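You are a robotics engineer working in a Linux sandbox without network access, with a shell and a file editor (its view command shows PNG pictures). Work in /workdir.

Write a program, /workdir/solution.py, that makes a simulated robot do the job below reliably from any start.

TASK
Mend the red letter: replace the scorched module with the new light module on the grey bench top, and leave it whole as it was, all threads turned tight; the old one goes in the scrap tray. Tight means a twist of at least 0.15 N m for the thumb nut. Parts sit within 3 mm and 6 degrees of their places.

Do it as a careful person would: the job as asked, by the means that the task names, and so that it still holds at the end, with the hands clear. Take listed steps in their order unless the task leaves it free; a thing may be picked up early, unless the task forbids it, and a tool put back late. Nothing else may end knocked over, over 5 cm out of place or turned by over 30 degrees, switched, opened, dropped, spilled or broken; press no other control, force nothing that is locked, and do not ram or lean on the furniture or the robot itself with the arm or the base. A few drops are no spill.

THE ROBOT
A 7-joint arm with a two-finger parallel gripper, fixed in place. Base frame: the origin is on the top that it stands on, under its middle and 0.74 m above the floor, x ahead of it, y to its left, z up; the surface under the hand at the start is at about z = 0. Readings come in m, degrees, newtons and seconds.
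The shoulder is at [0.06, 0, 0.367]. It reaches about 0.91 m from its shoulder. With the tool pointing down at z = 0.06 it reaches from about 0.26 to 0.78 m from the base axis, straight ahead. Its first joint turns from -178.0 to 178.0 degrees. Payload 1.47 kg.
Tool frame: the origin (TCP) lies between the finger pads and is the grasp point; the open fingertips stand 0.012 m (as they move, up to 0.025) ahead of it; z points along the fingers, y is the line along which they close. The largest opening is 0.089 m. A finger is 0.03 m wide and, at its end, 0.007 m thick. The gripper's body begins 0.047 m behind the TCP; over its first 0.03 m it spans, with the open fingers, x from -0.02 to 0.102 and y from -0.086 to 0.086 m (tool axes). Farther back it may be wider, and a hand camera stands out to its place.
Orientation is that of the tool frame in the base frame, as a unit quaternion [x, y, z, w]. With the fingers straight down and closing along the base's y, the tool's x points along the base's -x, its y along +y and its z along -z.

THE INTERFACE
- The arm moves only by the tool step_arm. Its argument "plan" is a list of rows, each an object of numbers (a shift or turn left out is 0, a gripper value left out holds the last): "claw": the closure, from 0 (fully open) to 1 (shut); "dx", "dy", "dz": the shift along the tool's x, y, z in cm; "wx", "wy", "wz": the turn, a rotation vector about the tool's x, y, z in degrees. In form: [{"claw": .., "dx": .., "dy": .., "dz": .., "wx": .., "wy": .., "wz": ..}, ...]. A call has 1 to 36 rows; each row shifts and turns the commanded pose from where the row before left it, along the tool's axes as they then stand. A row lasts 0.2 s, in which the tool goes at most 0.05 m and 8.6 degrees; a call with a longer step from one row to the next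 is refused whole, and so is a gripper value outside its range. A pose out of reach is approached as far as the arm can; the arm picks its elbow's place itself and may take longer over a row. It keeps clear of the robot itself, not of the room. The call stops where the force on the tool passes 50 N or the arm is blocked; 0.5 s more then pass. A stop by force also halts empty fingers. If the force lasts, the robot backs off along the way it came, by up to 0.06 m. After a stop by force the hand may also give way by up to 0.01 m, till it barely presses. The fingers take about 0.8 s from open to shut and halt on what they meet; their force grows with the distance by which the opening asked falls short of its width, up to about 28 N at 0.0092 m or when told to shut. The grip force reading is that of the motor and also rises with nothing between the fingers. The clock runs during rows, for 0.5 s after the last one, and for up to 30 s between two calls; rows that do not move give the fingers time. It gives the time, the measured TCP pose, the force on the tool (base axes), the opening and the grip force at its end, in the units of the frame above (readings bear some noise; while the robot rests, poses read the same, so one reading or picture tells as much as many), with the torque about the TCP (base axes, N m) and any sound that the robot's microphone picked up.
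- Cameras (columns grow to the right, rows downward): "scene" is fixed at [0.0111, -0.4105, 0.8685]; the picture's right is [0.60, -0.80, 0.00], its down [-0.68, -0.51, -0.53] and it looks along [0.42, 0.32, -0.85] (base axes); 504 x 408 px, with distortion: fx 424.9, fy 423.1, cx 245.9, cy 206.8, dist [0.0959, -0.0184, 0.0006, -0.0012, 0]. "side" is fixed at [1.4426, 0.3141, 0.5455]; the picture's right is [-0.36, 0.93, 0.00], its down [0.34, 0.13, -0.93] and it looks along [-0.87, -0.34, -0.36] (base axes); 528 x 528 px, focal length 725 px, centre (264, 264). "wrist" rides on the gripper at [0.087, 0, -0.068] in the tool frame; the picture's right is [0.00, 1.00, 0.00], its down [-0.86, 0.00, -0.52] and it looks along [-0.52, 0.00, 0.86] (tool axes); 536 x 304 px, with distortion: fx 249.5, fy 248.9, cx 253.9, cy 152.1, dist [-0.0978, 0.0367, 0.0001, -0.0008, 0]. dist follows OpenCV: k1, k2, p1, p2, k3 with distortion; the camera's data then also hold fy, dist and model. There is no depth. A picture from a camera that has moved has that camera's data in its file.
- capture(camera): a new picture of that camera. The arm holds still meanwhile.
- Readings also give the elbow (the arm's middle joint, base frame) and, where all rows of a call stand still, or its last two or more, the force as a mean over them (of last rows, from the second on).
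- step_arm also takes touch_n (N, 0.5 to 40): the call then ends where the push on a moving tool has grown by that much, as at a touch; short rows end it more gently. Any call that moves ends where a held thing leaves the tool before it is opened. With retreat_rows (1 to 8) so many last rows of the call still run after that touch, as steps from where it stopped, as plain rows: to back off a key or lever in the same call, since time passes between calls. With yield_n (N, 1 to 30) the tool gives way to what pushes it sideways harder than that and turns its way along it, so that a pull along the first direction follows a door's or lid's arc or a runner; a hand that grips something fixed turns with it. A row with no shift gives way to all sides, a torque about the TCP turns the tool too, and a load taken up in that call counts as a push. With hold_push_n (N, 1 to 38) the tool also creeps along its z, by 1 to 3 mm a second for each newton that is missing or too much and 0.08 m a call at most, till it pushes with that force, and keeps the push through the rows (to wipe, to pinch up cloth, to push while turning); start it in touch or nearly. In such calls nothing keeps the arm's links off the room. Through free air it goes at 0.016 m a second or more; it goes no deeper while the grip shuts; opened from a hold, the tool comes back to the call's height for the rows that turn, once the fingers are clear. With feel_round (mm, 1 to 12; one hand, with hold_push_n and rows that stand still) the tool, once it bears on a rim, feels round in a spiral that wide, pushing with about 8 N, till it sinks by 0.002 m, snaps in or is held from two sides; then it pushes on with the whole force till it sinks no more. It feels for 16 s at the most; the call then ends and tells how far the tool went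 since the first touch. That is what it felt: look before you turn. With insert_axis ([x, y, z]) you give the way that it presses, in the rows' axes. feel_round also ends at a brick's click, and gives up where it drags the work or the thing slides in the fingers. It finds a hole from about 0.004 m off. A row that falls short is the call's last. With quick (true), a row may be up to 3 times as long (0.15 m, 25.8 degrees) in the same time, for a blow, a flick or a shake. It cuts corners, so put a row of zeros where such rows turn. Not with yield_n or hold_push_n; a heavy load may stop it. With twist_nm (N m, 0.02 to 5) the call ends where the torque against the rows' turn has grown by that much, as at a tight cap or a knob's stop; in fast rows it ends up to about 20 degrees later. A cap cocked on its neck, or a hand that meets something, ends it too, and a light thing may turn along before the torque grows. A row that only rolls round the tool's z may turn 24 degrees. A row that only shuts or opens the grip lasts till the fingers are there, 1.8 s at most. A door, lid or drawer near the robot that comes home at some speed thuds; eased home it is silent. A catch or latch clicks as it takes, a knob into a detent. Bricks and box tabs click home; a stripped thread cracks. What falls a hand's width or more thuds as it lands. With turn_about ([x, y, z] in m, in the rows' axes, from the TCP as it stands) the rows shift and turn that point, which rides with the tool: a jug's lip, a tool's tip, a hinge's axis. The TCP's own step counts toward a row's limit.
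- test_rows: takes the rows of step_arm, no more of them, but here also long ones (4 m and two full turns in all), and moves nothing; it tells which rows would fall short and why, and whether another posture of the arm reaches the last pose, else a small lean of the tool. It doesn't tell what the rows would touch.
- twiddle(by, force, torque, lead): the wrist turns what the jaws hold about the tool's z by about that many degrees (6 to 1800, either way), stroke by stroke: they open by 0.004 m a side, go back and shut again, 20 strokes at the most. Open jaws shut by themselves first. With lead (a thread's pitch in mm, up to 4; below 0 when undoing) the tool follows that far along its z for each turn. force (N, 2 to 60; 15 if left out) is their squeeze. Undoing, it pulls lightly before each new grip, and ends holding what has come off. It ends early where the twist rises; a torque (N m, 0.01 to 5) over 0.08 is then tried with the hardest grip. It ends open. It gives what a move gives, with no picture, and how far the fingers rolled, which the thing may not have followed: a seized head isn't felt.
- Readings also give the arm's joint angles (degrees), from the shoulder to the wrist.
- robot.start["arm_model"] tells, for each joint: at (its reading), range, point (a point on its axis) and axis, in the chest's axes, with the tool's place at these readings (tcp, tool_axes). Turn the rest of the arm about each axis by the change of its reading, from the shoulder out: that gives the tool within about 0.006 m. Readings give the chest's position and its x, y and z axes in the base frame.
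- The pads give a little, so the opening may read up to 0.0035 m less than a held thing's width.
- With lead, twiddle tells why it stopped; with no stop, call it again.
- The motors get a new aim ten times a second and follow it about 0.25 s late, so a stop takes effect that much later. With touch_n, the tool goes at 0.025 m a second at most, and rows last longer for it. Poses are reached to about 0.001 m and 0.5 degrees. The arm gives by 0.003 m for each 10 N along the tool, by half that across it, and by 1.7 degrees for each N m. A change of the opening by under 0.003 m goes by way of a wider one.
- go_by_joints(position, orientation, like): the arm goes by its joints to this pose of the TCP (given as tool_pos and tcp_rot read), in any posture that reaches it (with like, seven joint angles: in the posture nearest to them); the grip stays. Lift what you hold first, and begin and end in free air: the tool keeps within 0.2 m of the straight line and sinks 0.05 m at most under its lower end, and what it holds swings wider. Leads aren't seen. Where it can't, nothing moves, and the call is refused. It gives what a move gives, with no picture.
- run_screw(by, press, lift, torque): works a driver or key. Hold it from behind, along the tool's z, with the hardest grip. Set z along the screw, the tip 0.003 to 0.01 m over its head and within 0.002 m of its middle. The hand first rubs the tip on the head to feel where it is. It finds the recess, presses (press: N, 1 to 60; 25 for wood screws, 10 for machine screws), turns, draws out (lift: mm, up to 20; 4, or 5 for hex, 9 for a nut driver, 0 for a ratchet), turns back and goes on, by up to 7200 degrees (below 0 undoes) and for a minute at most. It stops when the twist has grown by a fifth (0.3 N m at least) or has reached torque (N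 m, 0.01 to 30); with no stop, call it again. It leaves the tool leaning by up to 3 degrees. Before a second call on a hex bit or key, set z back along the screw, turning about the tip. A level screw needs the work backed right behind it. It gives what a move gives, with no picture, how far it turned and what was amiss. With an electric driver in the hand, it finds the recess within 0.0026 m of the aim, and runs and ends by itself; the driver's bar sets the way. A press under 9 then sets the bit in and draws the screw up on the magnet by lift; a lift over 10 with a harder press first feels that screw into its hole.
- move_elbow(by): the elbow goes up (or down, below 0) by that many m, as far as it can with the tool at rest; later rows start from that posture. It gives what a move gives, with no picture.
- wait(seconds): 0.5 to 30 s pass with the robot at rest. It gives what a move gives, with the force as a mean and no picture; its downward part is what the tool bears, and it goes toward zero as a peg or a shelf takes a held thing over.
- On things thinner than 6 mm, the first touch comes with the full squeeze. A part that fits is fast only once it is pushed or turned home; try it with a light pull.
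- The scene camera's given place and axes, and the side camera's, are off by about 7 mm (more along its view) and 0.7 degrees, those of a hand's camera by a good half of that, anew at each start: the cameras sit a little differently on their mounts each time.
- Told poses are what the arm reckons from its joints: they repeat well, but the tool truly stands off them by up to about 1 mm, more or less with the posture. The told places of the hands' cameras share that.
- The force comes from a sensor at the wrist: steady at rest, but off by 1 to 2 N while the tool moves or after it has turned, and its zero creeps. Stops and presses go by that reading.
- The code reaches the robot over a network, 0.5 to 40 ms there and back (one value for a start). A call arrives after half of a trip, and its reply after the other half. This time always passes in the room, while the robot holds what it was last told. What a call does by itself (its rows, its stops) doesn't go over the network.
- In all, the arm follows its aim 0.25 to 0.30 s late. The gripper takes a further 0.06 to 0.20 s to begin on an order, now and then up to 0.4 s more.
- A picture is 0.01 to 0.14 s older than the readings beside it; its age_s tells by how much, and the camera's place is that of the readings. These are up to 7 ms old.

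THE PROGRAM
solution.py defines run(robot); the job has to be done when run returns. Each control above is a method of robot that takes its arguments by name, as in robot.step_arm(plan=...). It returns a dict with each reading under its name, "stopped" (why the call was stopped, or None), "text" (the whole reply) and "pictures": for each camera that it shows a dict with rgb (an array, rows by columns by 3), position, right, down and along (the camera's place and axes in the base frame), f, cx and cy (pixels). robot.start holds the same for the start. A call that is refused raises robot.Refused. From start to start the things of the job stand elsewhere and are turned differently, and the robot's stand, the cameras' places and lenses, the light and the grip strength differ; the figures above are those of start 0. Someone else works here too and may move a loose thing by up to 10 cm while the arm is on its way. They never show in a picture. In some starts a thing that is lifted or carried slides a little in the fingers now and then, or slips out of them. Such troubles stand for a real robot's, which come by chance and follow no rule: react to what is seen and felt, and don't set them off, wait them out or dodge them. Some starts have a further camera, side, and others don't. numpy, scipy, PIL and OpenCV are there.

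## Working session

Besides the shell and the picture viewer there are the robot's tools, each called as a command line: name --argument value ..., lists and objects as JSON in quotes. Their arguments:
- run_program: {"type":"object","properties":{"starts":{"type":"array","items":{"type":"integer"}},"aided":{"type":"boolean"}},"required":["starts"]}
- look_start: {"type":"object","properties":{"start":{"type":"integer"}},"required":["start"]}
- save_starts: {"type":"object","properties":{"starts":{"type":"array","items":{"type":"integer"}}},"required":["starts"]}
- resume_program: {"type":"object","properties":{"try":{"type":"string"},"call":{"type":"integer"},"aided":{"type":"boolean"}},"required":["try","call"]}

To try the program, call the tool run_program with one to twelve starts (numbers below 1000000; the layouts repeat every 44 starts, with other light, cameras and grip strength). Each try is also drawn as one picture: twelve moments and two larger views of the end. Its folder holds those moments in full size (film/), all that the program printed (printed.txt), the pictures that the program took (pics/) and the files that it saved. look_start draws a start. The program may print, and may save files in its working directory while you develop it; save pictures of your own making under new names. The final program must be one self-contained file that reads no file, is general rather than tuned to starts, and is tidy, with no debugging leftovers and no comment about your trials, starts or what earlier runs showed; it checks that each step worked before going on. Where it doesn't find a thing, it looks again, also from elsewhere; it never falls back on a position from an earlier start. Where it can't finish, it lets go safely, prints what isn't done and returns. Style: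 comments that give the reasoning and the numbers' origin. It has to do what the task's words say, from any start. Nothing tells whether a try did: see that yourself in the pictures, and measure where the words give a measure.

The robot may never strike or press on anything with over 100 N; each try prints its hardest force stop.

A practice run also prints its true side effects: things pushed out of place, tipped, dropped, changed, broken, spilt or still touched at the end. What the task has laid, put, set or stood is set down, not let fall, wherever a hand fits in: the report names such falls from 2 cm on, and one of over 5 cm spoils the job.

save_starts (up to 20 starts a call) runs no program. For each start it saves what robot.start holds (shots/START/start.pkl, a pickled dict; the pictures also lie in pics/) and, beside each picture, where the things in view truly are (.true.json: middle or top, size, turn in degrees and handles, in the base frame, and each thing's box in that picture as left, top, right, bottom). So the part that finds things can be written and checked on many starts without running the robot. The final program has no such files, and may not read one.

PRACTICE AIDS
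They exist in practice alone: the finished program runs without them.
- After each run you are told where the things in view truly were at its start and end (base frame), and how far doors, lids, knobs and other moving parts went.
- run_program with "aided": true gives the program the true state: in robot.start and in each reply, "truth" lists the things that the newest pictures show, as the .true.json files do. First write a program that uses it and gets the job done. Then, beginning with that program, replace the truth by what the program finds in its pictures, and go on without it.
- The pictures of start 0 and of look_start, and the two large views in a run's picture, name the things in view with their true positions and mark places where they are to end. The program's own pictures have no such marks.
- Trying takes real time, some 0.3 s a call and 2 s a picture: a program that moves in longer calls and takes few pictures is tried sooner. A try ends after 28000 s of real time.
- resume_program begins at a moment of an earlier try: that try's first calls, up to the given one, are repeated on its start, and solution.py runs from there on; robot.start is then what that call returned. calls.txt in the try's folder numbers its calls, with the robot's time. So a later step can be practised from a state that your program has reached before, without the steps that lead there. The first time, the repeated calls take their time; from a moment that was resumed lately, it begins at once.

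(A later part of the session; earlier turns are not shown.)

```bash
cd /workdir && wc -l src/*.py && cat src/a_head.py src/b_parts.py src/c_view.py
```

```text
  104 src/a_head.py
  195 src/b_parts.py
  155 src/c_view.py
  150 src/d_search.py
  160 src/e_body.py
   66 src/e_room.py
  236 src/f_arm.py
  290 src/g_eyes.py
  255 src/h_hand.py
  290 src/i_job.py
 1901 total
"""Mend the red letter.

The leaflet gives the stack, from the bottom: plaque with two studs, four light
modules in cradles, reflector plate, red shell, two thumb nuts. The program
takes it down to the modules, swaps the scorched one and builds it up again.

Lengths are in m, angles in degrees. A pose is a 4 x 4 matrix in the base frame.
"""
from collections import namedtuple
from copy import copy
from functools import partial

import cv2
import numpy as np
from scipy import ndimage
from scipy.spatial.transform import Rotation


class Trouble(Exception):
    """A step that can't be finished."""


class Lost(Trouble):
    """The thing that was held has left the fingers."""


class OutOfReach(Trouble):
    """The arm can't make the move that was asked."""


# ---------------------------------------------------------------- poses

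def shift(x=0.0, y=0.0, z=0.0):
    pose = np.eye(4)
    pose[:3, 3] = x, y, z
    return pose


def turn(x=0.0, y=0.0, z=0.0):
    """The turn by a rotation vector."""
    pose = np.eye(4)
    pose[:3, :3] = cv2.Rodrigues(np.radians([x, y, z]))[0]
    return pose


def flat(x, y, z, yaw):
    """The pose of a thing that lies level."""
    return shift(x, y, z) @ turn(z=yaw)


def down(x, y, z, yaw):
    """The tool with its fingers down and its camera (tool x) towards yaw."""
    return flat(x, y, z, yaw) @ np.diag([1.0, -1.0, -1.0, 1.0])


def raised(pose, by):
    return shift(z=by) @ pose


def at_height(pose, z):
    return raised(pose, z - pose[2, 3])


def inv(pose):
    return np.linalg.inv(pose)


def apply(pose, points):
    return np.asarray(points, float) @ pose[:3, :3].T + pose[:3, 3]


def yaw_of(pose):
    return np.degrees(np.arctan2(pose[1, 0], pose[0, 0]))


def tilt_of(pose):
    return np.degrees(np.arccos(np.clip(pose[2, 2], -1, 1)))


def wrap(angle):
    return (angle + 180) % 360 - 180


def change(a, b):
    """The shift and the rotation vector, in base axes, that lead from a to b."""
    return b[:3, 3] - a[:3, 3], Rotation.from_matrix(b[:3, :3] @ a[:3, :3].T).as_rotvec(degrees=True)


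def changed(pose, step, rotation=(0, 0, 0)):
    """The pose shifted, and turned about its own origin, in base axes."""
    new = turn(*rotation) @ pose
    new[:3, 3] = pose[:3, 3] + step
    return new


def norm(vectors):
    return np.linalg.norm(vectors, axis=-1)


def apart(a, b):
    """The level distance between two poses."""
    return norm(a[:2, 3] - b[:2, 3])


# ---------------------------------------------------------------- the parts
# Sizes are measured on the parts. The letter's frame has its origin on the bench
# under the middle of the shell, x along the foot of the L and y up its stem.
# Each loose part has its origin in the middle of its underside.

PLAQUE_TOP = 0.010
PLAQUE_X, PLAQUE_Y = (-0.1038, 0.1004), (-0.125, 0.125)
BOARD_WIDTH, BOARD_TOP = 0.048, 0.013
STUDS = ((-0.048, 0.0824), (0.054, -0.074))
STUD_RADIUS, STUD_TOP = 0.003, 0.059
# Cradles: x, y and the direction of the long side.
CRADLES = ((-0.048, 0.038, 90), (-0.048, -0.018, 90), (-0.044, -0.074, 0), (0.011, -0.074, 0))
CRADLE_TOP = 0.017
MODULE_LENGTH, MODULE_WIDTH, MODULE_HEIGHT = 0.036, 0.018, 0.011
PLATE_SEAT, PLATE_WIDTH, PLATE_HEIGHT = 0.024, 0.044, 0.004
LENS_RADIUS, LENS_HOLE_RADIUS = 0.0055, 0.0075
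SHELL_WIDTH, SHELL_HEIGHT = 0.056, 0.040
SHELL_TOP = PLAQUE_TOP + SHELL_HEIGHT
NUT_WIDTH, NUT_HEIGHT, NUT_FACE_RADIUS = 0.023, 0.014, 0.0095
TRAY_LENGTH, TRAY_WIDTH, TRAY_HEIGHT, TRAY_FLOOR = 0.120, 0.090, 0.025, 0.004


def ell(width):
    """The outline of the L with strokes of this width; their middle lines meet at (x, y)."""
    x, y, h = -0.048, -0.074, width / 2
    return np.array([(x - h, y - h), (h - x, y - h), (h - x, y + h),
                     (x + h, y + h), (x + h, h - y), (x - h, h - y)])


def rectangle(xs, ys):
    return np.array([(xs[0], ys[0]), (xs[1], ys[0]), (xs[1], ys[1]), (xs[0], ys[1])])


def oblong(length, width):
    return rectangle((-length / 2, length / 2), (-width / 2, width / 2))


def circle(x, y, radius, count=24):
    angles = np.linspace(0, 2 * np.pi, count, endpoint=False)
    return np.column_stack([x + radius * np.cos(angles), y + radius * np.sin(angles)])


def lifted(outline, z):
    return np.column_stack([outline, np.full(len(outline), z)])


class Shape:
    """A part as points on its edges, with the boxes that hide what is behind them."""

    def __init__(self, spacing):
        self.spacing = spacing
        self.points, self.tangents = np.zeros((0, 3)), np.zeros((0, 3))
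        self.boxes, self.posts = [], []

    def add(self, points, tangents):
        self.points = np.vstack([self.points, points])
        self.tangents = np.vstack([self.tangents, np.broadcast_to(tangents, points.shape)])
        return self

    def line(self, a, b):
        length = norm(b - a)
        count = max(1, int(length / self.spacing))
        return self.add(a + np.outer((np.arange(count) + 1) / (count + 1), b - a), (b - a) / length)

    def loop(self, outline, z):
        corners = lifted(outline, z)
        for a, b in zip(corners, np.roll(corners, -1, axis=0)):
            self.line(a, b)
        return self

    def ring(self, x, y, z, radius, count=16):
        spokes = circle(0, 0, 1, count)
        return self.add(lifted(spokes * radius + (x, y), z), lifted(spokes[:, ::-1] * (-1, 1), 0))

    def post(self, x, y, radius, low, high, count=6):
        """An upright cylinder, whose two edges depend on where it is seen from."""
        self.posts.append((np.array([x, y]), radius, np.linspace(low, high, count)))
        return self

    def solid(self, outline, low, high):
        """A rectangle as one box, or the L as its foot and its stem."""
        for far in (2, 4) if len(outline) == 6 else (2,):
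            self.boxes.append((np.append(outline[0], low), np.append(outline[far], high)))
        return self

    def block(self, outline, low, high):
        return self.loop(outline, low).loop(outline, high).solid(outline, low, high)

    def edges(self, eye):
        points, tangents = [self.points], [self.tangents]
        for middle, radius, heights in self.posts:
            away = eye[:2] - middle
            half = np.arccos(min(1.0, radius / norm(away)))
            for angle in np.arctan2(away[1], away[0]) + np.array([-half, half]):
                foot = middle + radius * np.array([np.cos(angle), np.sin(angle)])
                points.append([(*foot, z) for z in heights])
                tangents.append([(0, 0, 1)] * len(heights))
        return np.vstack(points), np.vstack(tangents)

    def distance(self, pose, points):
        """How far points are from the boxes; below 0 inside one."""
        points = apply(inv(pose), points)
        beyond = [np.maximum(low - points, points - high) for low, high in self.boxes]
        return np.min([norm(np.maximum(b, 0)) + np.minimum(b.max(-1), 0) for b in beyond], axis=0)

    def hides(self, pose, eye, points, grow):
        """Which points can't be seen from the eye, with the boxes grown by that much."""
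        back = inv(pose)
        eye, points = apply(back, eye), apply(back, points)
        rays = points - eye + 1e-12
        hidden = np.zeros(points.shape[:-1], bool)
        for low, high in self.boxes:
            a, b = (low - grow - eye) / rays, (high + grow - eye) / rays
            enter, leave = np.minimum(a, b).max(-1), np.maximum(a, b).min(-1)
            hidden |= (enter < leave) & (enter < 1) & (leave > 0)
        return hidden


class Drum(Shape):
    """The silhouette of a cylinder: its two sides, and the outer half of each end."""

    def __init__(self, radius, height):
        super().__init__(1)
        self.height = height
        self.ring(0, 0, 0, radius).ring(0, 0, height, radius).post(0, 0, radius, 0.2 * height, 0.8 * height, 4)

    def edges(self, eye):
        points, tangents = super().edges(eye)
        side_seen = np.sum(points[:, :2] * (eye - points)[:, :2], 1) > 0
        end_seen = np.where(points[:, 2] > 0, eye[2] > self.height, eye[2] < 0)
        outer = (side_seen != end_seen) | (tangents[:, 2] > 0)
        return points[outer], tangents[outer]


def plaque_shape():
    """The plaque with its circuit board and studs."""
    shape = Shape(0.006).block(rectangle(PLAQUE_X, PLAQUE_Y), 0, PLAQUE_TOP)
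    shape.loop(ell(BOARD_WIDTH), BOARD_TOP).solid(ell(BOARD_WIDTH), PLAQUE_TOP, BOARD_TOP)
    for x, y in STUDS:
        shape.post(x, y, STUD_RADIUS, PLATE_SEAT + 0.008, STUD_TOP - 0.003)
        # The box lies just within the stud, so that it doesn't hide the stud's own edges.
        shape.solid(oblong(1.4 * STUD_RADIUS, 1.4 * STUD_RADIUS) + (x, y), BOARD_TOP, STUD_TOP)
    return shape


def plate_shape():
    shape = Shape(0.004).loop(ell(PLATE_WIDTH), PLATE_HEIGHT).solid(ell(PLATE_WIDTH), 0, PLATE_HEIGHT)
    for x, y, _ in CRADLES:
        shape.ring(x, y, PLATE_HEIGHT, LENS_HOLE_RADIUS, 12)
    return shape


def tray_shape():
    outline, x, y = oblong(TRAY_LENGTH, TRAY_WIDTH), TRAY_LENGTH / 2, TRAY_WIDTH / 2
    shape = Shape(0.008).loop(outline, TRAY_HEIGHT).solid(outline, 0, TRAY_FLOOR)
    for side in (-1, 1):
        shape.solid(oblong(TRAY_FLOOR, TRAY_WIDTH) + (side * (x - TRAY_FLOOR / 2), 0), 0, TRAY_HEIGHT)
        shape.solid(oblong(TRAY_LENGTH, TRAY_FLOOR) + (0, side * (y - TRAY_FLOOR / 2)), 0, TRAY_HEIGHT)
    return shape


def module_shape(pads):
    """The upper face, with the copper pads at these places along it."""
    shape = Shape(0.002).loop(MODULE_OUTLINE, MODULE_HEIGHT).solid(MODULE_OUTLINE, 0, MODULE_HEIGHT)
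    for x in pads:
        shape.loop(oblong(0.004, 0.010) + (x, 0), MODULE_HEIGHT)
    return shape


MODULE_OUTLINE = oblong(MODULE_LENGTH, MODULE_WIDTH)
PLAQUE, PLATE, TRAY = plaque_shape(), plate_shape(), tray_shape()
SHELL = Shape(0.004).block(ell(SHELL_WIDTH), 0, SHELL_HEIGHT)
# Of the small parts only the upper face stands out in the hand's shadow.
MODULE, SOOTY_MODULE = module_shape((-0.013, 0.013)), module_shape(())
NUT = Shape(1).ring(0, 0, NUT_HEIGHT, NUT_FACE_RADIUS, 32).solid(oblong(NUT_WIDTH, NUT_WIDTH), 0, NUT_HEIGHT)


def tip_reach(gap):
    """How far the fingertips stand ahead of the TCP.

    They ride on links 0.055 long, which gives the stated 0.012 when open and 0.025 at most.
    """
    return np.sqrt(0.055 ** 2 - (gap / 2 - 0.009) ** 2) - 0.030


def finger_shape(gap):
    """The fingers and their knuckles in the tool's frame, as they block the wrist camera."""
    shape, tip = Shape(1), tip_reach(gap)
    for thick, short in ((0.009, 0), (0.014, 0.018), (0.035, 0.038)):
        for side in (-1, 1):
            across = sorted((side * gap / 2, side * (gap / 2 + thick)))
            shape.solid(rectangle((-0.015, 0.015), across), -0.06, tip - short)
    return shape


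# ---------------------------------------------------------------- measuring in pictures

class View:
    """A picture with its camera; a wrist picture also knows the tool and the fingers."""

    def __init__(self, picture, mount=np.eye(4), tool=None, gap=0.0):
        self.rgb = np.asarray(picture["rgb"], np.float32)
        self.smooth = cv2.GaussianBlur(self.rgb, (0, 0), 0.6)
        self.told = shift(*picture["position"])
        axes = np.column_stack([picture["right"], picture["down"], picture["along"]])
        self.told[:3, :3] = Rotation.from_matrix(axes).as_matrix()
        self.pose = self.told @ mount
        self.focal = np.array([picture["f"], picture.get("fy", picture["f"])])
        # The told centre counts from the picture's corner, OpenCV from the first pixel's middle.
        self.centre = np.array([picture["cx"], picture["cy"]]) - 0.5
        self.dist = np.asarray(picture.get("dist", np.zeros(5)), float)
        self.tool = tool
        self.fingers = [] if tool is None else [(finger_shape(gap), tool)]

    @property
    def eye(self):
        return self.pose[:3, 3]

    def tinted(self, measure):
        """The same view, showing a colour measure in shades of grey."""
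        view = copy(self)
        view.smooth = np.repeat(np.float32(100 * measure(self.smooth))[..., None], 3, -1)
        return view

    def project(self, points):
        local = (np.asarray(points, float) - self.eye) @ self.pose[:3, :3]
        depth = np.maximum(local[..., 2], 1e-4)
        # Far outside the picture the lens polynomial would fold points back into it.
        x, y = np.clip(local[..., 0] / depth, -1.5, 1.5), np.clip(local[..., 1] / depth, -1.5, 1.5)
        k1, k2, p1, p2, k3 = self.dist
        r = x * x + y * y
        gain = 1 + r * (k1 + r * (k2 + r * k3))
        bent = np.stack([x * gain + 2 * p1 * x * y + p2 * (r + 2 * x * x),
                         y * gain + 2 * p2 * x * y + p1 * (r + 2 * y * y)], -1)
        return bent * self.focal + self.centre

    def shows(self, points, others=()):
        pixels = self.project(points)
        size = np.array(self.rgb.shape[1::-1])
        seen = ((pixels > 3) & (pixels < size - 4)).all(-1)
        for shape, pose in [*self.fingers, *others]:
            seen[seen] = ~shape.hides(pose, self.eye, points[seen], 0.0012)
        return seen

    def colours(self, pixels):
        grid = pixels.reshape(len(pixels), -1, 2).astype(np.float32)
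        found = cv2.remap(self.smooth, grid, None, cv2.INTER_CUBIC, borderMode=cv2.BORDER_REPLICATE)
        return found.reshape(*pixels.shape[:-1], 3)

    def match(self, shape, pose, reach, others=()):
        """Look for the picture's edge across each visible edge point, up to reach pixels off.

        Gives the points, how many pixels each moves across its edge per m along the base
        axes, and the distance to the picture's edge in pixels (nan where there is none).
        """
        points, tangents = shape.edges(apply(inv(pose), self.eye))
        points, tangents = apply(pose, points), tangents @ pose[:3, :3].T
        seen = self.shows(points, others) & ~shape.hides(pose, self.eye, points, -0.00002)
        points, tangents = points[seen], tangents[seen]
        if not len(points):
            return points, points, np.zeros(0)
        pixels = self.project(points)
        slopes = np.stack([(self.project(points + 1e-5 * axis) - pixels) / 1e-5 for axis in np.eye(3)], -1)
        along = np.einsum("nij,nj->ni", slopes, tangents)
        along /= norm(along)[:, None] + 1e-9
        across = along[:, ::-1] * (1, -1)
        steps = np.arange(-reach - 1, reach + 1.1, 0.5)
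        line = pixels[:, None] + steps[:, None] * across[:, None]
        profile = np.mean([self.colours(line + side * along[:, None]) for side in (-1, 0, 1)], axis=0)
        strength = norm(profile[:, 2:] - profile[:, :-2])
        before, here, after = strength[:, :-2], strength[:, 1:-1], strength[:, 2:]
        steps = steps[2:-2]
        # Grain makes slopes of about 2 grey levels a pixel. Of the steeper ones a near one is
        # preferred, since a part's own edge may run beside a stronger one.
        peaks = (here >= before) & (here > after) & (here > 4)
        merit = peaks * np.sqrt(here) * np.exp(-1.5 * (steps / reach) ** 2)
        best = np.arange(len(points)), merit.argmax(1)
        bend = np.minimum(before[best] - 2 * here[best] + after[best], -1e-6)
        misses = steps[best[1]] + 0.25 * (before[best] - after[best]) / bend
        misses[merit[best] == 0] = np.nan
        return points, np.einsum("ni,nij->nj", across, slopes), misses


def weighted(rows, misses, reach):
    """Rows and right sides for least squares, with stray edges weighted down (Cauchy)."""
    found = ~np.isnan(misses)
    weights = 1 / np.sqrt(1 + (misses[found] / (0.25 * reach)) ** 2)
    return rows[found] * weights[:, None], misses[found] * weights


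def motion_rows(points, slopes, origin):
    """How edge points move across their edges for a shift (m) and a turn (degrees) about origin."""
    return np.hstack([slopes, np.radians(np.cross(points - origin, slopes))])


# How far a guess may be off: along x, y, z (m) and about them (degrees).
FIXED = (1e-6, 1e-6, 1e-6, 1e-4, 1e-4, 1e-4)
LEVEL = (0.02, 0.02, 1e-6, 1e-4, 1e-4, 10)
FREE = (0.01, 0.01, 0.01, 10, 10, 10)


def fit(views, shape, guess, slack=LEVEL, reach=6, others=(), axes=np.eye(3)):
    """The pose that lays the shape's edges on those in the views, and the share that then agree.

    The slack is meant along the given axes; others are the (shape, pose) of things in front.
    """
    pose = guess
    prior = np.kron(np.eye(2), axes.T) / np.array(slack)[:, None]
    for span in np.maximum(2, np.round(reach * 0.8 ** np.arange(10))):
        rows, sides = [prior], [prior @ np.concatenate(change(pose, guess))]
        for view in views:
            points, slopes, misses = view.match(shape, pose, span, others)
            more_rows, more_sides = weighted(motion_rows(points, slopes, pose[:3, 3]), misses, span)
            rows.append(more_rows)
            sides.append(more_sides)
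        step = np.linalg.lstsq(np.vstack(rows), np.concatenate(sides), rcond=None)[0]
        pose = changed(pose, step[:3], step[3:])
    misses = np.concatenate([view.match(shape, pose, 2, others)[2] for view in views])
    return pose, np.sum(np.abs(misses) < 0.8) / max(len(misses), 12)


def calibrate(views, things, mount):
    """How the wrist camera truly sits against its told place, from views of level things.

    Seen from other places and with the wrist rolled other ways, an error of the mount moves
    a thing differently in each view, so the mount and the things' poses can be told apart.
    """
    poses = [pose for _, pose in things]
    # The mount is stated to be off by about 4 mm and 0.4 degrees.
    prior = np.diag(1 / np.array([0.004] * 3 + [0.4] * 3 + list(LEVEL) * len(things)))
    for span in (9, 9, 7, 5, 4, 3, 2, 2, 2):
        rows, sides = [prior], [prior[:, :6] @ np.concatenate(change(mount, np.eye(4)))]
        for view in views:
            for i, (shape, _) in enumerate(things):
                others = [(things[k][0], poses[k]) for k in range(i)]
                points, slopes, misses = view.match(shape, poses[i], span, others)
                block = np.zeros((len(points), len(prior)))
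                block[:, :6] = -motion_rows(points, slopes, view.eye) @ np.kron(np.eye(2), view.pose[:3, :3])
                block[:, 6 * i + 6:6 * i + 12] = motion_rows(points, slopes, poses[i][:3, 3])
                more_rows, more_sides = weighted(block, misses, span)
                rows.append(more_rows)
                sides.append(more_sides)
        step = np.linalg.lstsq(np.vstack(rows), np.concatenate(sides), rcond=None)[0].reshape(-1, 6)
        mount = mount @ shift(*step[0, :3]) @ turn(*step[0, 3:])
        poses = [changed(pose, part[:3], part[3:]) for pose, part in zip(poses, step[1:])]
        for view in views:
            view.pose = view.told @ mount
    return mount, poses
```

```bash
cd /workdir && cat src/d_search.py src/e_body.py src/e_room.py
```

```text
# ---------------------------------------------------------------- finding things by colour
# Each measure runs from 0 (no) to 1 (yes) and is a ratio, so that shade doesn't change it.

def redness(rgb):
    """The shell reads 0.55, and about 0.2 where a lamp is mirrored in it."""
    r, g, b = np.moveaxis(rgb, -1, 0)
    return np.interp((r - 2 * g + b) / (r + g + b + 30), (0.03, 0.3), (0, 1))


def yellowness(rgb):
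    """Tray, brass and lens read 0.3 to 0.45; the bench under a warm lamp up to 0.06."""
    r, g, b = np.moveaxis(rgb, -1, 0)
    return np.interp((1.4 * g - 0.4 * r - b) / (g + b + 20), (0.1, 0.25), (0, 1))


def brownness(rgb):
    """Scorched plastic is 0.25 warmer than the greys round it, yet neither red nor yellow."""
    warmth = (rgb[..., 0] - rgb[..., 2]) / (rgb[..., 0] + rgb[..., 2] + 20)
    return np.interp(warmth - np.median(warmth), (0.05, 0.15), (0, 1)) * (1 - redness(rgb)) * (1 - yellowness(rgb))


def relief(rgb):
    """The brightness against that of the surroundings, as a logarithm."""
    grey = np.clip(rgb.mean(-1), 0, 255).astype(np.uint8)
    return np.log((grey + 5.0) / (cv2.medianBlur(grey, 45) + 5.0))


def paleness(rgb):
    return np.interp(relief(rgb), (0.03, 0.25), (0, 1))


def darkness(rgb):
    return np.interp(-relief(rgb), (0.1, 0.4), (0, 1))


class Part:
    """A kind of thing: its edges, its outline and height, and the marks by which it is found from above.

    A mark is a measure that is high inside one outline and low from there out to a second.
    The part looks the same after a turn by period.
    """

    def __init__(self, name, shape, outline, height, period, marks):
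        self.name, self.shape, self.height, self.period, self.marks = name, shape, height, period, marks
        self.corners = np.vstack([lifted(outline, 0), lifted(outline, height)])
        self.middle = np.array([0, 0, height / 2])
        self.small = norm(outline).max() < 0.03
        self.cell = 0.002 if self.small else 0.005
        self.radius = max(norm(outer).max() for _, _, outer in marks or [(None, None, outline)])

    def stencil(self, outline, yaw):
        half = int(self.radius / self.cell) + 1
        corners = apply(turn(z=yaw), lifted(outline, 0))[:, :2] / self.cell + half + 0.5
        fine = cv2.fillPoly(np.zeros((8 * half + 4,) * 2, np.float32), [np.int32(4 * corners)], 1)
        return cv2.resize(fine, None, fx=0.25, fy=0.25, interpolation=cv2.INTER_AREA)

    def search(self, view, centre, half, count=4):
        """The likeliest (score, pose) within half of the centre, for a part that lies at its height."""
        points = level_grid(centre, half, self.cell, centre[2] + self.height)
        colours, seen = view.colours(view.project(points)), view.shows(points)
        evidence = [np.float32(measure(colours) * seen) for measure, _, _ in self.marks]
        yaws = np.arange(0, self.period, np.degrees(1.5 * self.cell / self.radius))
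        scores = np.ones((len(yaws), *seen.shape), np.float32)
        for score, yaw in zip(scores, yaws):
            for image, (_, inner, outer) in zip(evidence, self.marks):
                inside = self.stencil(inner, yaw)
                around = np.maximum(self.stencil(outer, yaw) - inside, 0)
                kernel = inside / inside.sum() - around / around.sum()
                np.minimum(score, cv2.filter2D(image, -1, kernel, borderType=cv2.BORDER_REPLICATE), out=score)
        best, found = scores.max(0), []
        while len(found) < count and best.max() > 0.25:
            at = np.unravel_index(best.argmax(), best.shape)
            found.append((best[at], flat(*points[at][:2], centre[2], yaws[scores[:, at[0], at[1]].argmax()])))
            best[norm(points - points[at]) < self.radius] = 0
        return found


def level_grid(centre, half, cell, z):
    steps = cell * np.arange(-int(half / cell), int(half / cell) + 1)
    x, y = np.meshgrid(centre[0] + steps, centre[1] + steps)
    return np.stack([x, y, np.full_like(x, z)], -1)


MODULE_SURROUND, TRAY_OUTLINE = oblong(0.05, 0.032), oblong(TRAY_LENGTH, TRAY_WIDTH)
LETTER = Part("letter", PLAQUE, rectangle(PLAQUE_X, PLAQUE_Y), PLAQUE_TOP, 360, [])
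RED_SHELL = Part("red shell", SHELL, ell(SHELL_WIDTH), SHELL_HEIGHT, 360, [(redness, ell(SHELL_WIDTH), ell(0.12))])
REFLECTOR = Part("reflector plate", PLATE, ell(PLATE_WIDTH), PLATE_HEIGHT, 360,
                 [(paleness, ell(PLATE_WIDTH), ell(0.06))])
LIGHT_MODULE = Part("light module", MODULE, MODULE_OUTLINE, MODULE_HEIGHT, 180,
                    [(paleness, MODULE_OUTLINE, MODULE_SURROUND),
                     (yellowness, circle(0, 0, LENS_RADIUS), MODULE_SURROUND)])
SCORCHED_MODULE = Part("scorched module", SOOTY_MODULE, MODULE_OUTLINE, MODULE_HEIGHT, 180,
                       [(darkness, MODULE_OUTLINE, MODULE_SURROUND)])
THUMB_NUT = Part("thumb nut", NUT, circle(0, 0, NUT_WIDTH / 2), NUT_HEIGHT, 1,
                 [(yellowness, circle(0, 0, NUT_FACE_RADIUS), circle(0, 0, 0.022))])
SCRAP_TRAY = Part("scrap tray", TRAY, TRAY_OUTLINE, TRAY_HEIGHT, 180, [(yellowness, TRAY_OUTLINE, oblong(0.17, 0.14))])


# ---------------------------------------------------------------- small things that have fallen

def blobs(views, measure, centre, half, solids):
    """Places that have the colour from every side and aren't part of a known solid; the largest first."""
    points = np.stack([level_grid(centre, half, 0.0025, z) for z in np.arange(-0.02, 0.1, 0.004)])
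    coloured = []
    for view in views:
        pixels = np.float32(view.project(points)).reshape(len(points), -1, 2)
        coloured.append(cv2.remap(np.float32(measure(view.smooth)), pixels, None, cv2.INTER_LINEAR) > 0.5)
    coloured = np.reshape(coloured, (len(views), *points.shape[:-1]))
    inside = coloured.sum(0) >= 2
    for view, agrees in zip(views, coloured):
        inside[inside] = agrees[inside] | ~view.shows(np.maximum(points[inside], (-9, -9, CRADLE_TOP)), solids)
    labels, count = ndimage.label(inside)
    sizes = np.bincount(labels.ravel())
    middles = [points[labels == k].mean(0) for k in sorted(range(1, count + 1), key=lambda k: -sizes[k])[:20]
               if sizes[k] > 12]
    return [middle for middle in middles if all(shape.distance(pose, middle) > 0.0035 for shape, pose in solids)]


# How a fallen part is told: the colours that give it away; the measure in which its outline is
# sought, if not in the picture itself; for each way of lying, a shape and the part's pose in that
# shape's frame; and a colour at a height on its axis, which shows which end is which.
Signs = namedtuple("Signs", "colours tint attitudes end_colour end_height")
NUT_DRUM = Drum(NUT_WIDTH / 2, NUT_HEIGHT)
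MODULE_FACES = [(Shape(0.002).loop(MODULE_OUTLINE, 0), np.eye(4), shift(z=-MODULE_HEIGHT)),
                (Shape(0.002).loop(oblong(MODULE_LENGTH, MODULE_HEIGHT), 0), np.eye(4),
                 turn(x=90) @ shift(0, -MODULE_WIDTH / 2, -MODULE_HEIGHT / 2))]
SIGNS = {LIGHT_MODULE: Signs((yellowness, paleness), None, MODULE_FACES, yellowness, MODULE_HEIGHT + 0.002),
         SCORCHED_MODULE: Signs((brownness, darkness), None, MODULE_FACES, darkness, MODULE_HEIGHT + 0.002),
         THUMB_NUT: Signs((yellowness,), yellowness,
                          [(NUT_DRUM, turn(x=tip) @ shift(z=-NUT_HEIGHT / 2), np.eye(4)) for tip in (0, 90)],
                          darkness, 0)}


def fallen_pose(views, part, point, solids):
    """How a small part lies at a point, and the share of its edges that agree."""
    signs = SIGNS[part]
    outlined = [view.tinted(signs.tint) for view in views] if signs.tint else views
    fits = [(*fit(outlined, shape, flat(*point, yaw) @ lying, FREE, 10, solids), within)
            for shape, lying, within in signs.attitudes for yaw in range(0, 180, 20)]
    pose, share, within = max(fits, key=lambda result: result[1])

    def end_shown(pose):
        end = apply(pose, [(0, 0, signs.end_height)])
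        facing = [view for view in views if (view.eye - end[0]) @ (end[0] - apply(pose, part.middle)) > 0]
        return sum(view.tinted(signs.end_colour).colours(view.project(end)).mean() for view in facing)

    turned_over = shift(*part.middle) @ turn(x=180) @ shift(*-part.middle)
    return max((pose @ within, pose @ within @ turned_over), key=end_shown), share


# ---------------------------------------------------------------- the arm's geometry

SHOULDER = np.array([0.06, 0.0, 0.367])
# The robot's own stand, measured in pictures: the plate under the arm, and the mast on it.
STAND_LOW, STAND_TOP = 0.06, 0.10
STAND = Shape(1).solid(rectangle((-0.14, 0.14), (-0.135, 0.215)), STAND_LOW, STAND_TOP)
MAST, MAST_RADIUS = np.array([-0.095, 0.17]), 0.03
PEDESTAL_RADIUS, COLUMN_RADIUS = 0.115, 0.063
# The links as balls, sized to where the arm stops itself: the joint that carries the ball,
# its place from that joint with the arm stretched upright, and its radius.
SHOULDER_BALLS = np.array([(1, 0, 0.085, 0, 0.051), (1, 0, 0.075, 0.09, 0.058)])
ARM_BALLS = np.array([(3, 0, -0.025, 0, 0.075),                                 # elbow
                      (4, 0, 0, -0.2, 0.045), (4, 0, 0, -0.11, 0.052),          # forearm
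                      (4, 0, -0.065, -0.07, 0.038), (4, 0, -0.087, 0, 0.036),   # its bow
                      (5, 0, 0, 0, 0.045), (5, -0.037, -0.04, 0, 0.038)])       # wrist
# Joint angles to begin a search from, for a tool straight ahead. Close to the stand only those with
# a rolled forearm reach, as that sets the wrist beside the tool instead of behind it.
POSTURES = np.array([(-swing, 5, swing, 150, roll, 25, 0) for swing, roll in (
    (0, 0), (25, 15), (50, 40), (20, 60), (40, 85), (10, 100), (25, 125), (10, -40), (10, -80), (10, -120))]
    + [(-114, 57, 81, 171, -93, 56, 0), (-65, 34, 83, 173, 94, -34, 0), (-45, 9, 66, 170, 128, -10, 0)], float)


def hand_balls(gap):
    """The hand as balls: x, y, z in the tool's frame, and radius."""
    finger, knuckle = gap / 2 + 0.010, 0.037 + gap / 3
    return np.array([
        (0, gap / 2, 0.010, 0.016), (0, -gap / 2, 0.010, 0.016),        # fingertips
        (0, finger, -0.015, 0.018), (0, -finger, -0.015, 0.018),
        (0, knuckle, -0.055, 0.020), (0, -knuckle, -0.055, 0.020),
        (0, 0.020, -0.100, 0.038), (0, -0.020, -0.100, 0.038),          # housing
        (0, 0, -0.170, 0.042), (0, 0, -0.245, 0.045),                   # flange and wrist
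        (0.088, 0, -0.080, 0.027), (-0.050, 0, -0.100, 0.027)])         # camera, and the box opposite


def bearing(point):
    """Distance and direction of a point from the arm's first axis."""
    x, y = point[:2] - SHOULDER[:2]
    return np.hypot(x, y), np.degrees(np.arctan2(y, x))


def stand_distance(points):
    """How far points are from the robot's fixed parts."""
    ground, z = points[..., :2], points[..., 2]
    pedestal = np.maximum(norm(ground) - PEDESTAL_RADIUS, z - STAND_LOW)
    column = np.hypot(norm(ground - SHOULDER[:2]), np.maximum(z - SHOULDER[2], 0)) - COLUMN_RADIUS
    return np.min([STAND.distance(np.eye(4), points), pedestal, column, norm(ground - MAST) - MAST_RADIUS], axis=0)


def carried(frames, points):
    """Each point moved by its own frame."""
    return (frames[..., :3, :3] @ points[..., None])[..., 0] + frames[..., :3, 3]


def crowding(margin, wanted):
    """A cost that is 0 with the wanted margin and 10 with none left."""
    return 10 * np.maximum(1 - margin / wanted, 0) ** 2


class Body:
    """Kinematics for many postures at once, from the model that the robot gives."""

    def __init__(self, start):
        model = start["arm_model"]
        chest = shift(*start["chest position"])
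        chest[:3, :3] = np.transpose(start["chest axes"])
        self.limits, self.points = np.array(model["range"]), apply(chest, model["point"])
        self.axes = np.array(model["axis"]) @ chest[:3, :3].T
        self.axes /= norm(self.axes)[:, None]
        tool = shift(*model["tcp"])
        tool[:3, :3] = Rotation.from_matrix(np.transpose(model["tool_axes"])).as_matrix()
        # Restate the model for all joints at 0.
        frames = self.frames(-np.array([model["at"]]))
        self.tool = frames[0, -1] @ chest @ tool
        (self.points,), (self.axes,) = self.lines(frames)

    def frames(self, joints):
        """How each link has moved from where it is with all joints at 0."""
        frames = [np.eye(4)]
        for point, axis, angle in zip(self.points, self.axes, np.radians(joints).T[..., None, None]):
            twist = np.zeros((4, 4))
            twist[:3, :3], twist[:3, 3] = np.cross(np.eye(3), axis), np.cross(point, axis)
            frames.append(frames[-1] @ (np.eye(4) + np.sin(angle) * twist + (1 - np.cos(angle)) * (twist @ twist)))
        return np.stack(frames[1:], 1)

    def lines(self, frames):
        """Each joint's point and axis."""
        return carried(frames, self.points), (frames[..., :3, :3] @ self.axes[..., None])[..., 0]

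    def tools(self, frames):
        return frames[:, -1] @ self.tool

    def joint_effects(self, frames):
        """How each joint moves the tool; a turn counts as a shift on a lever of 0.3 m."""
        points, axes = self.lines(frames)
        return np.concatenate([np.cross(axes, self.tools(frames)[:, None, :3, 3] - points), 0.3 * axes], -1)

    def middles(self, frames, balls):
        links = np.int32(balls[:, 0])
        return carried(frames[:, links], self.points[links] + balls[:, 1:4])

    def follow(self, joints, goals, stride=8):
        """Bring each posture to its goal by the least joint motion, as the arm does in rows.

        No joint turns by more than the stride at a time. Also gives how far each falls short.
        """
        joints, short = np.array(joints), np.full(len(goals), np.inf)
        for _ in range(14):
            moving = np.flatnonzero(short > 0.0003)
            if not len(moving):
                break
            frames = self.frames(joints[moving])
            tools, aims = self.tools(frames), goals[moving]
            turns = Rotation.from_matrix(aims[:, :3, :3] @ tools[:, :3, :3].transpose(0, 2, 1)).as_rotvec()
            error = np.hstack([aims[:, :3, 3] - tools[:, :3, 3], 0.3 * turns])
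            columns = self.joint_effects(frames)
            square = columns.transpose(0, 2, 1) @ columns + 2e-5 * np.eye(6)
            step = np.degrees(columns @ np.linalg.solve(square, error[..., None]))[..., 0]
            joints[moving] += step / np.maximum(1, np.abs(step).max(1, keepdims=True) / stride)
            short[moving] = norm(error)
        return joints, short

    def postures(self, goals):
        """For each goal a spread of postures, with the elbow swung and the forearm rolled either way."""
        kinds = np.vstack([POSTURES, POSTURES * (-1, 1, -1, 1, -1, 1, 1)])
        goals, joints = np.repeat(goals, len(kinds), axis=0), np.tile(kinds, (len(goals), 1))
        joints[:, 0] += [bearing(goal[:3, 3])[1] for goal in goals]
        joints[:, 6] = [yaw_of(tool) - yaw_of(goal) for tool, goal in zip(self.tools(self.frames(joints)), goals)]
        joints, _ = self.follow(joints, goals, 30)
        joints[:, 6] = wrap(joints[:, 6])
        return joints.reshape(-1, len(kinds), 7)

    def strain(self, joints, hand, room, by_rows=True):
        """How near each posture comes to a joint's end, to the robot itself or to things in the room."""
        frames = self.frames(joints)
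        middles = np.hstack([carried(self.tools(frames)[:, None], hand[:, :3]), self.middles(frames, ARM_BALLS)])
        radii = np.append(hand[:, 3], ARM_BALLS[:, 4])
        shoulder = norm(middles[:, :, None] - self.middles(frames, SHOULDER_BALLS)[:, None]) - SHOULDER_BALLS[:, 4]
        itself = np.minimum(stand_distance(middles), shoulder.min(-1))
        spare = np.minimum(joints - self.limits[:, 0], self.limits[:, 1] - joints).min(1)
        # With upper arm and forearm both upright, the tool can't be leant sideways: a singular posture.
        effects = self.joint_effects(frames)
        weakest = np.sqrt(np.abs(np.linalg.eigvalsh(effects.transpose(0, 2, 1) @ effects)[:, 0]))
        elbow_height = middles[:, len(hand), 2]
        return np.max([crowding(spare, 10), by_rows * crowding(weakest, 0.04), crowding((itself - radii).min(1), 0.02),
                       crowding((room(middles) - radii).min(1) + 0.005, 0.03), crowding(elbow_height - 0.3, 0.22)], 0)

    def trace(self, joints, paths, hand, room):
        """Follow the paths from one posture, or each from its own: the worst and mean strains, and the last postures."""
        worst, mean = np.zeros(len(paths)), np.zeros(len(paths))
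        joints, lengths = np.broadcast_to(joints, (len(paths), 7)).copy(), np.array([len(path) for path in paths])
        for k in range(lengths.max()):
            alive = np.flatnonzero((k < lengths) & (worst < 30))
            if len(alive):
                joints[alive], error = self.follow(joints[alive], np.array([paths[i][k] for i in alive]))
                strain = self.strain(joints[alive], hand, room) + 100 * (error > 0.002)
                worst[alive] = np.maximum(worst[alive], strain)
                mean[alive] += strain / lengths[alive]
        return worst, mean, joints


# ---------------------------------------------------------------- the bench

def plain_patches(view):
    """Number the patches of a picture that are grey and have no edge in them; the rest is 0."""
    logs = np.log(cv2.GaussianBlur(view.rgb, (0, 0), 1.0) + 10)
    slopes = [cv2.Sobel(logs.mean(-1), -1, *order) / 8 for order in ((1, 0), (0, 1))]
    # Shadows change by under 2 % a pixel, the edge of the leaflet's paper by 5 % or more.
    plain = (np.hypot(*slopes) < 0.022) & (np.ptp(logs, axis=-1) < 0.35)
    plain = cv2.morphologyEx(np.uint8(plain), cv2.MORPH_OPEN, disc(3))
    return cv2.connectedComponents(plain, connectivity=4)[1]


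def disc(radius):
    return cv2.getStructuringElement(cv2.MORPH_ELLIPSE, (2 * int(radius) + 1,) * 2)


class Walls:
    """The corner in which the bench stands. Its walls are too plain to be told from the bench's top in
    a picture; they run 0.38 behind the letter's middle and 0.6 to its right, and leave the stand room."""

    def __init__(self, letter):
        self.into_corner = inv(at_height(letter, 0))
        self.corner = np.maximum((0.6, 0.38), apply(self.into_corner, SHOULDER)[:2] + 0.24)

    def distance(self, points):
        return (self.corner - apply(self.into_corner, points)[..., :2]).min(-1)


class Bench:
    """A map round the letter: where the bench is bare, and where tall things may stand."""

    HALF, CELL = 0.7, 0.005
    # The one tall thing is the leaflet, which leans back from its foot at this slope.
    TALL, SLOPE = 0.27, np.radians(62)

    def __init__(self, views, letter, walls):
        self.points = level_grid(letter[:3, 3], self.HALF, self.CELL, 0)
        beside = PLAQUE.distance(letter, self.points)
        bare = np.zeros(beside.shape, bool)
        for view in views:
            # The bench is that plain patch which borders on the plaque.
            seen = view.shows(self.points, [(SHELL, raised(letter, PLAQUE_TOP)), (PLAQUE, letter)])
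            columns, rows = np.int32(view.project(self.points[seen]) + 0.5).T
            patches = plain_patches(view)[rows, columns]
            border = patches[(beside[seen] > 0.01) & (beside[seen] < 0.025)]
            bare[seen] |= np.isin(patches, [k for k in np.unique(border) if k and np.mean(border == k) > 0.12])
        under_stand = STAND.distance(shift(z=-STAND_LOW), self.points)
        self.elbow_room = self.depth(bare & (under_stand > 0) & (walls.distance(self.points) > 0))
        # The letter and the stand are known; gaps no wider than the tray hide only low things.
        low = np.uint8(bare | (beside < 0.015) | (under_stand < 0.06))
        low = cv2.morphologyEx(low, cv2.MORPH_CLOSE, disc(0.07 / self.CELL)) > 0
        self.inside_tall = self.depth(~low) - self.depth(low)

    def depth(self, region):
        return cv2.distanceTransform(np.uint8(region), cv2.DIST_L2, 5) * self.CELL

    def at(self, chart, points):
        cells = np.int32((points[..., :2] - self.points[0, 0, :2]) / self.CELL + 0.5).clip(0, len(chart) - 1)
        return chart[cells[..., 1], cells[..., 0]]

    def distance(self, points):
        """About how far points are from the tall things."""
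        z, inside = points[..., 2], self.at(self.inside_tall, points)
        return np.maximum(z * np.cos(self.SLOPE) - inside * np.sin(self.SLOPE), z - self.TALL)
```

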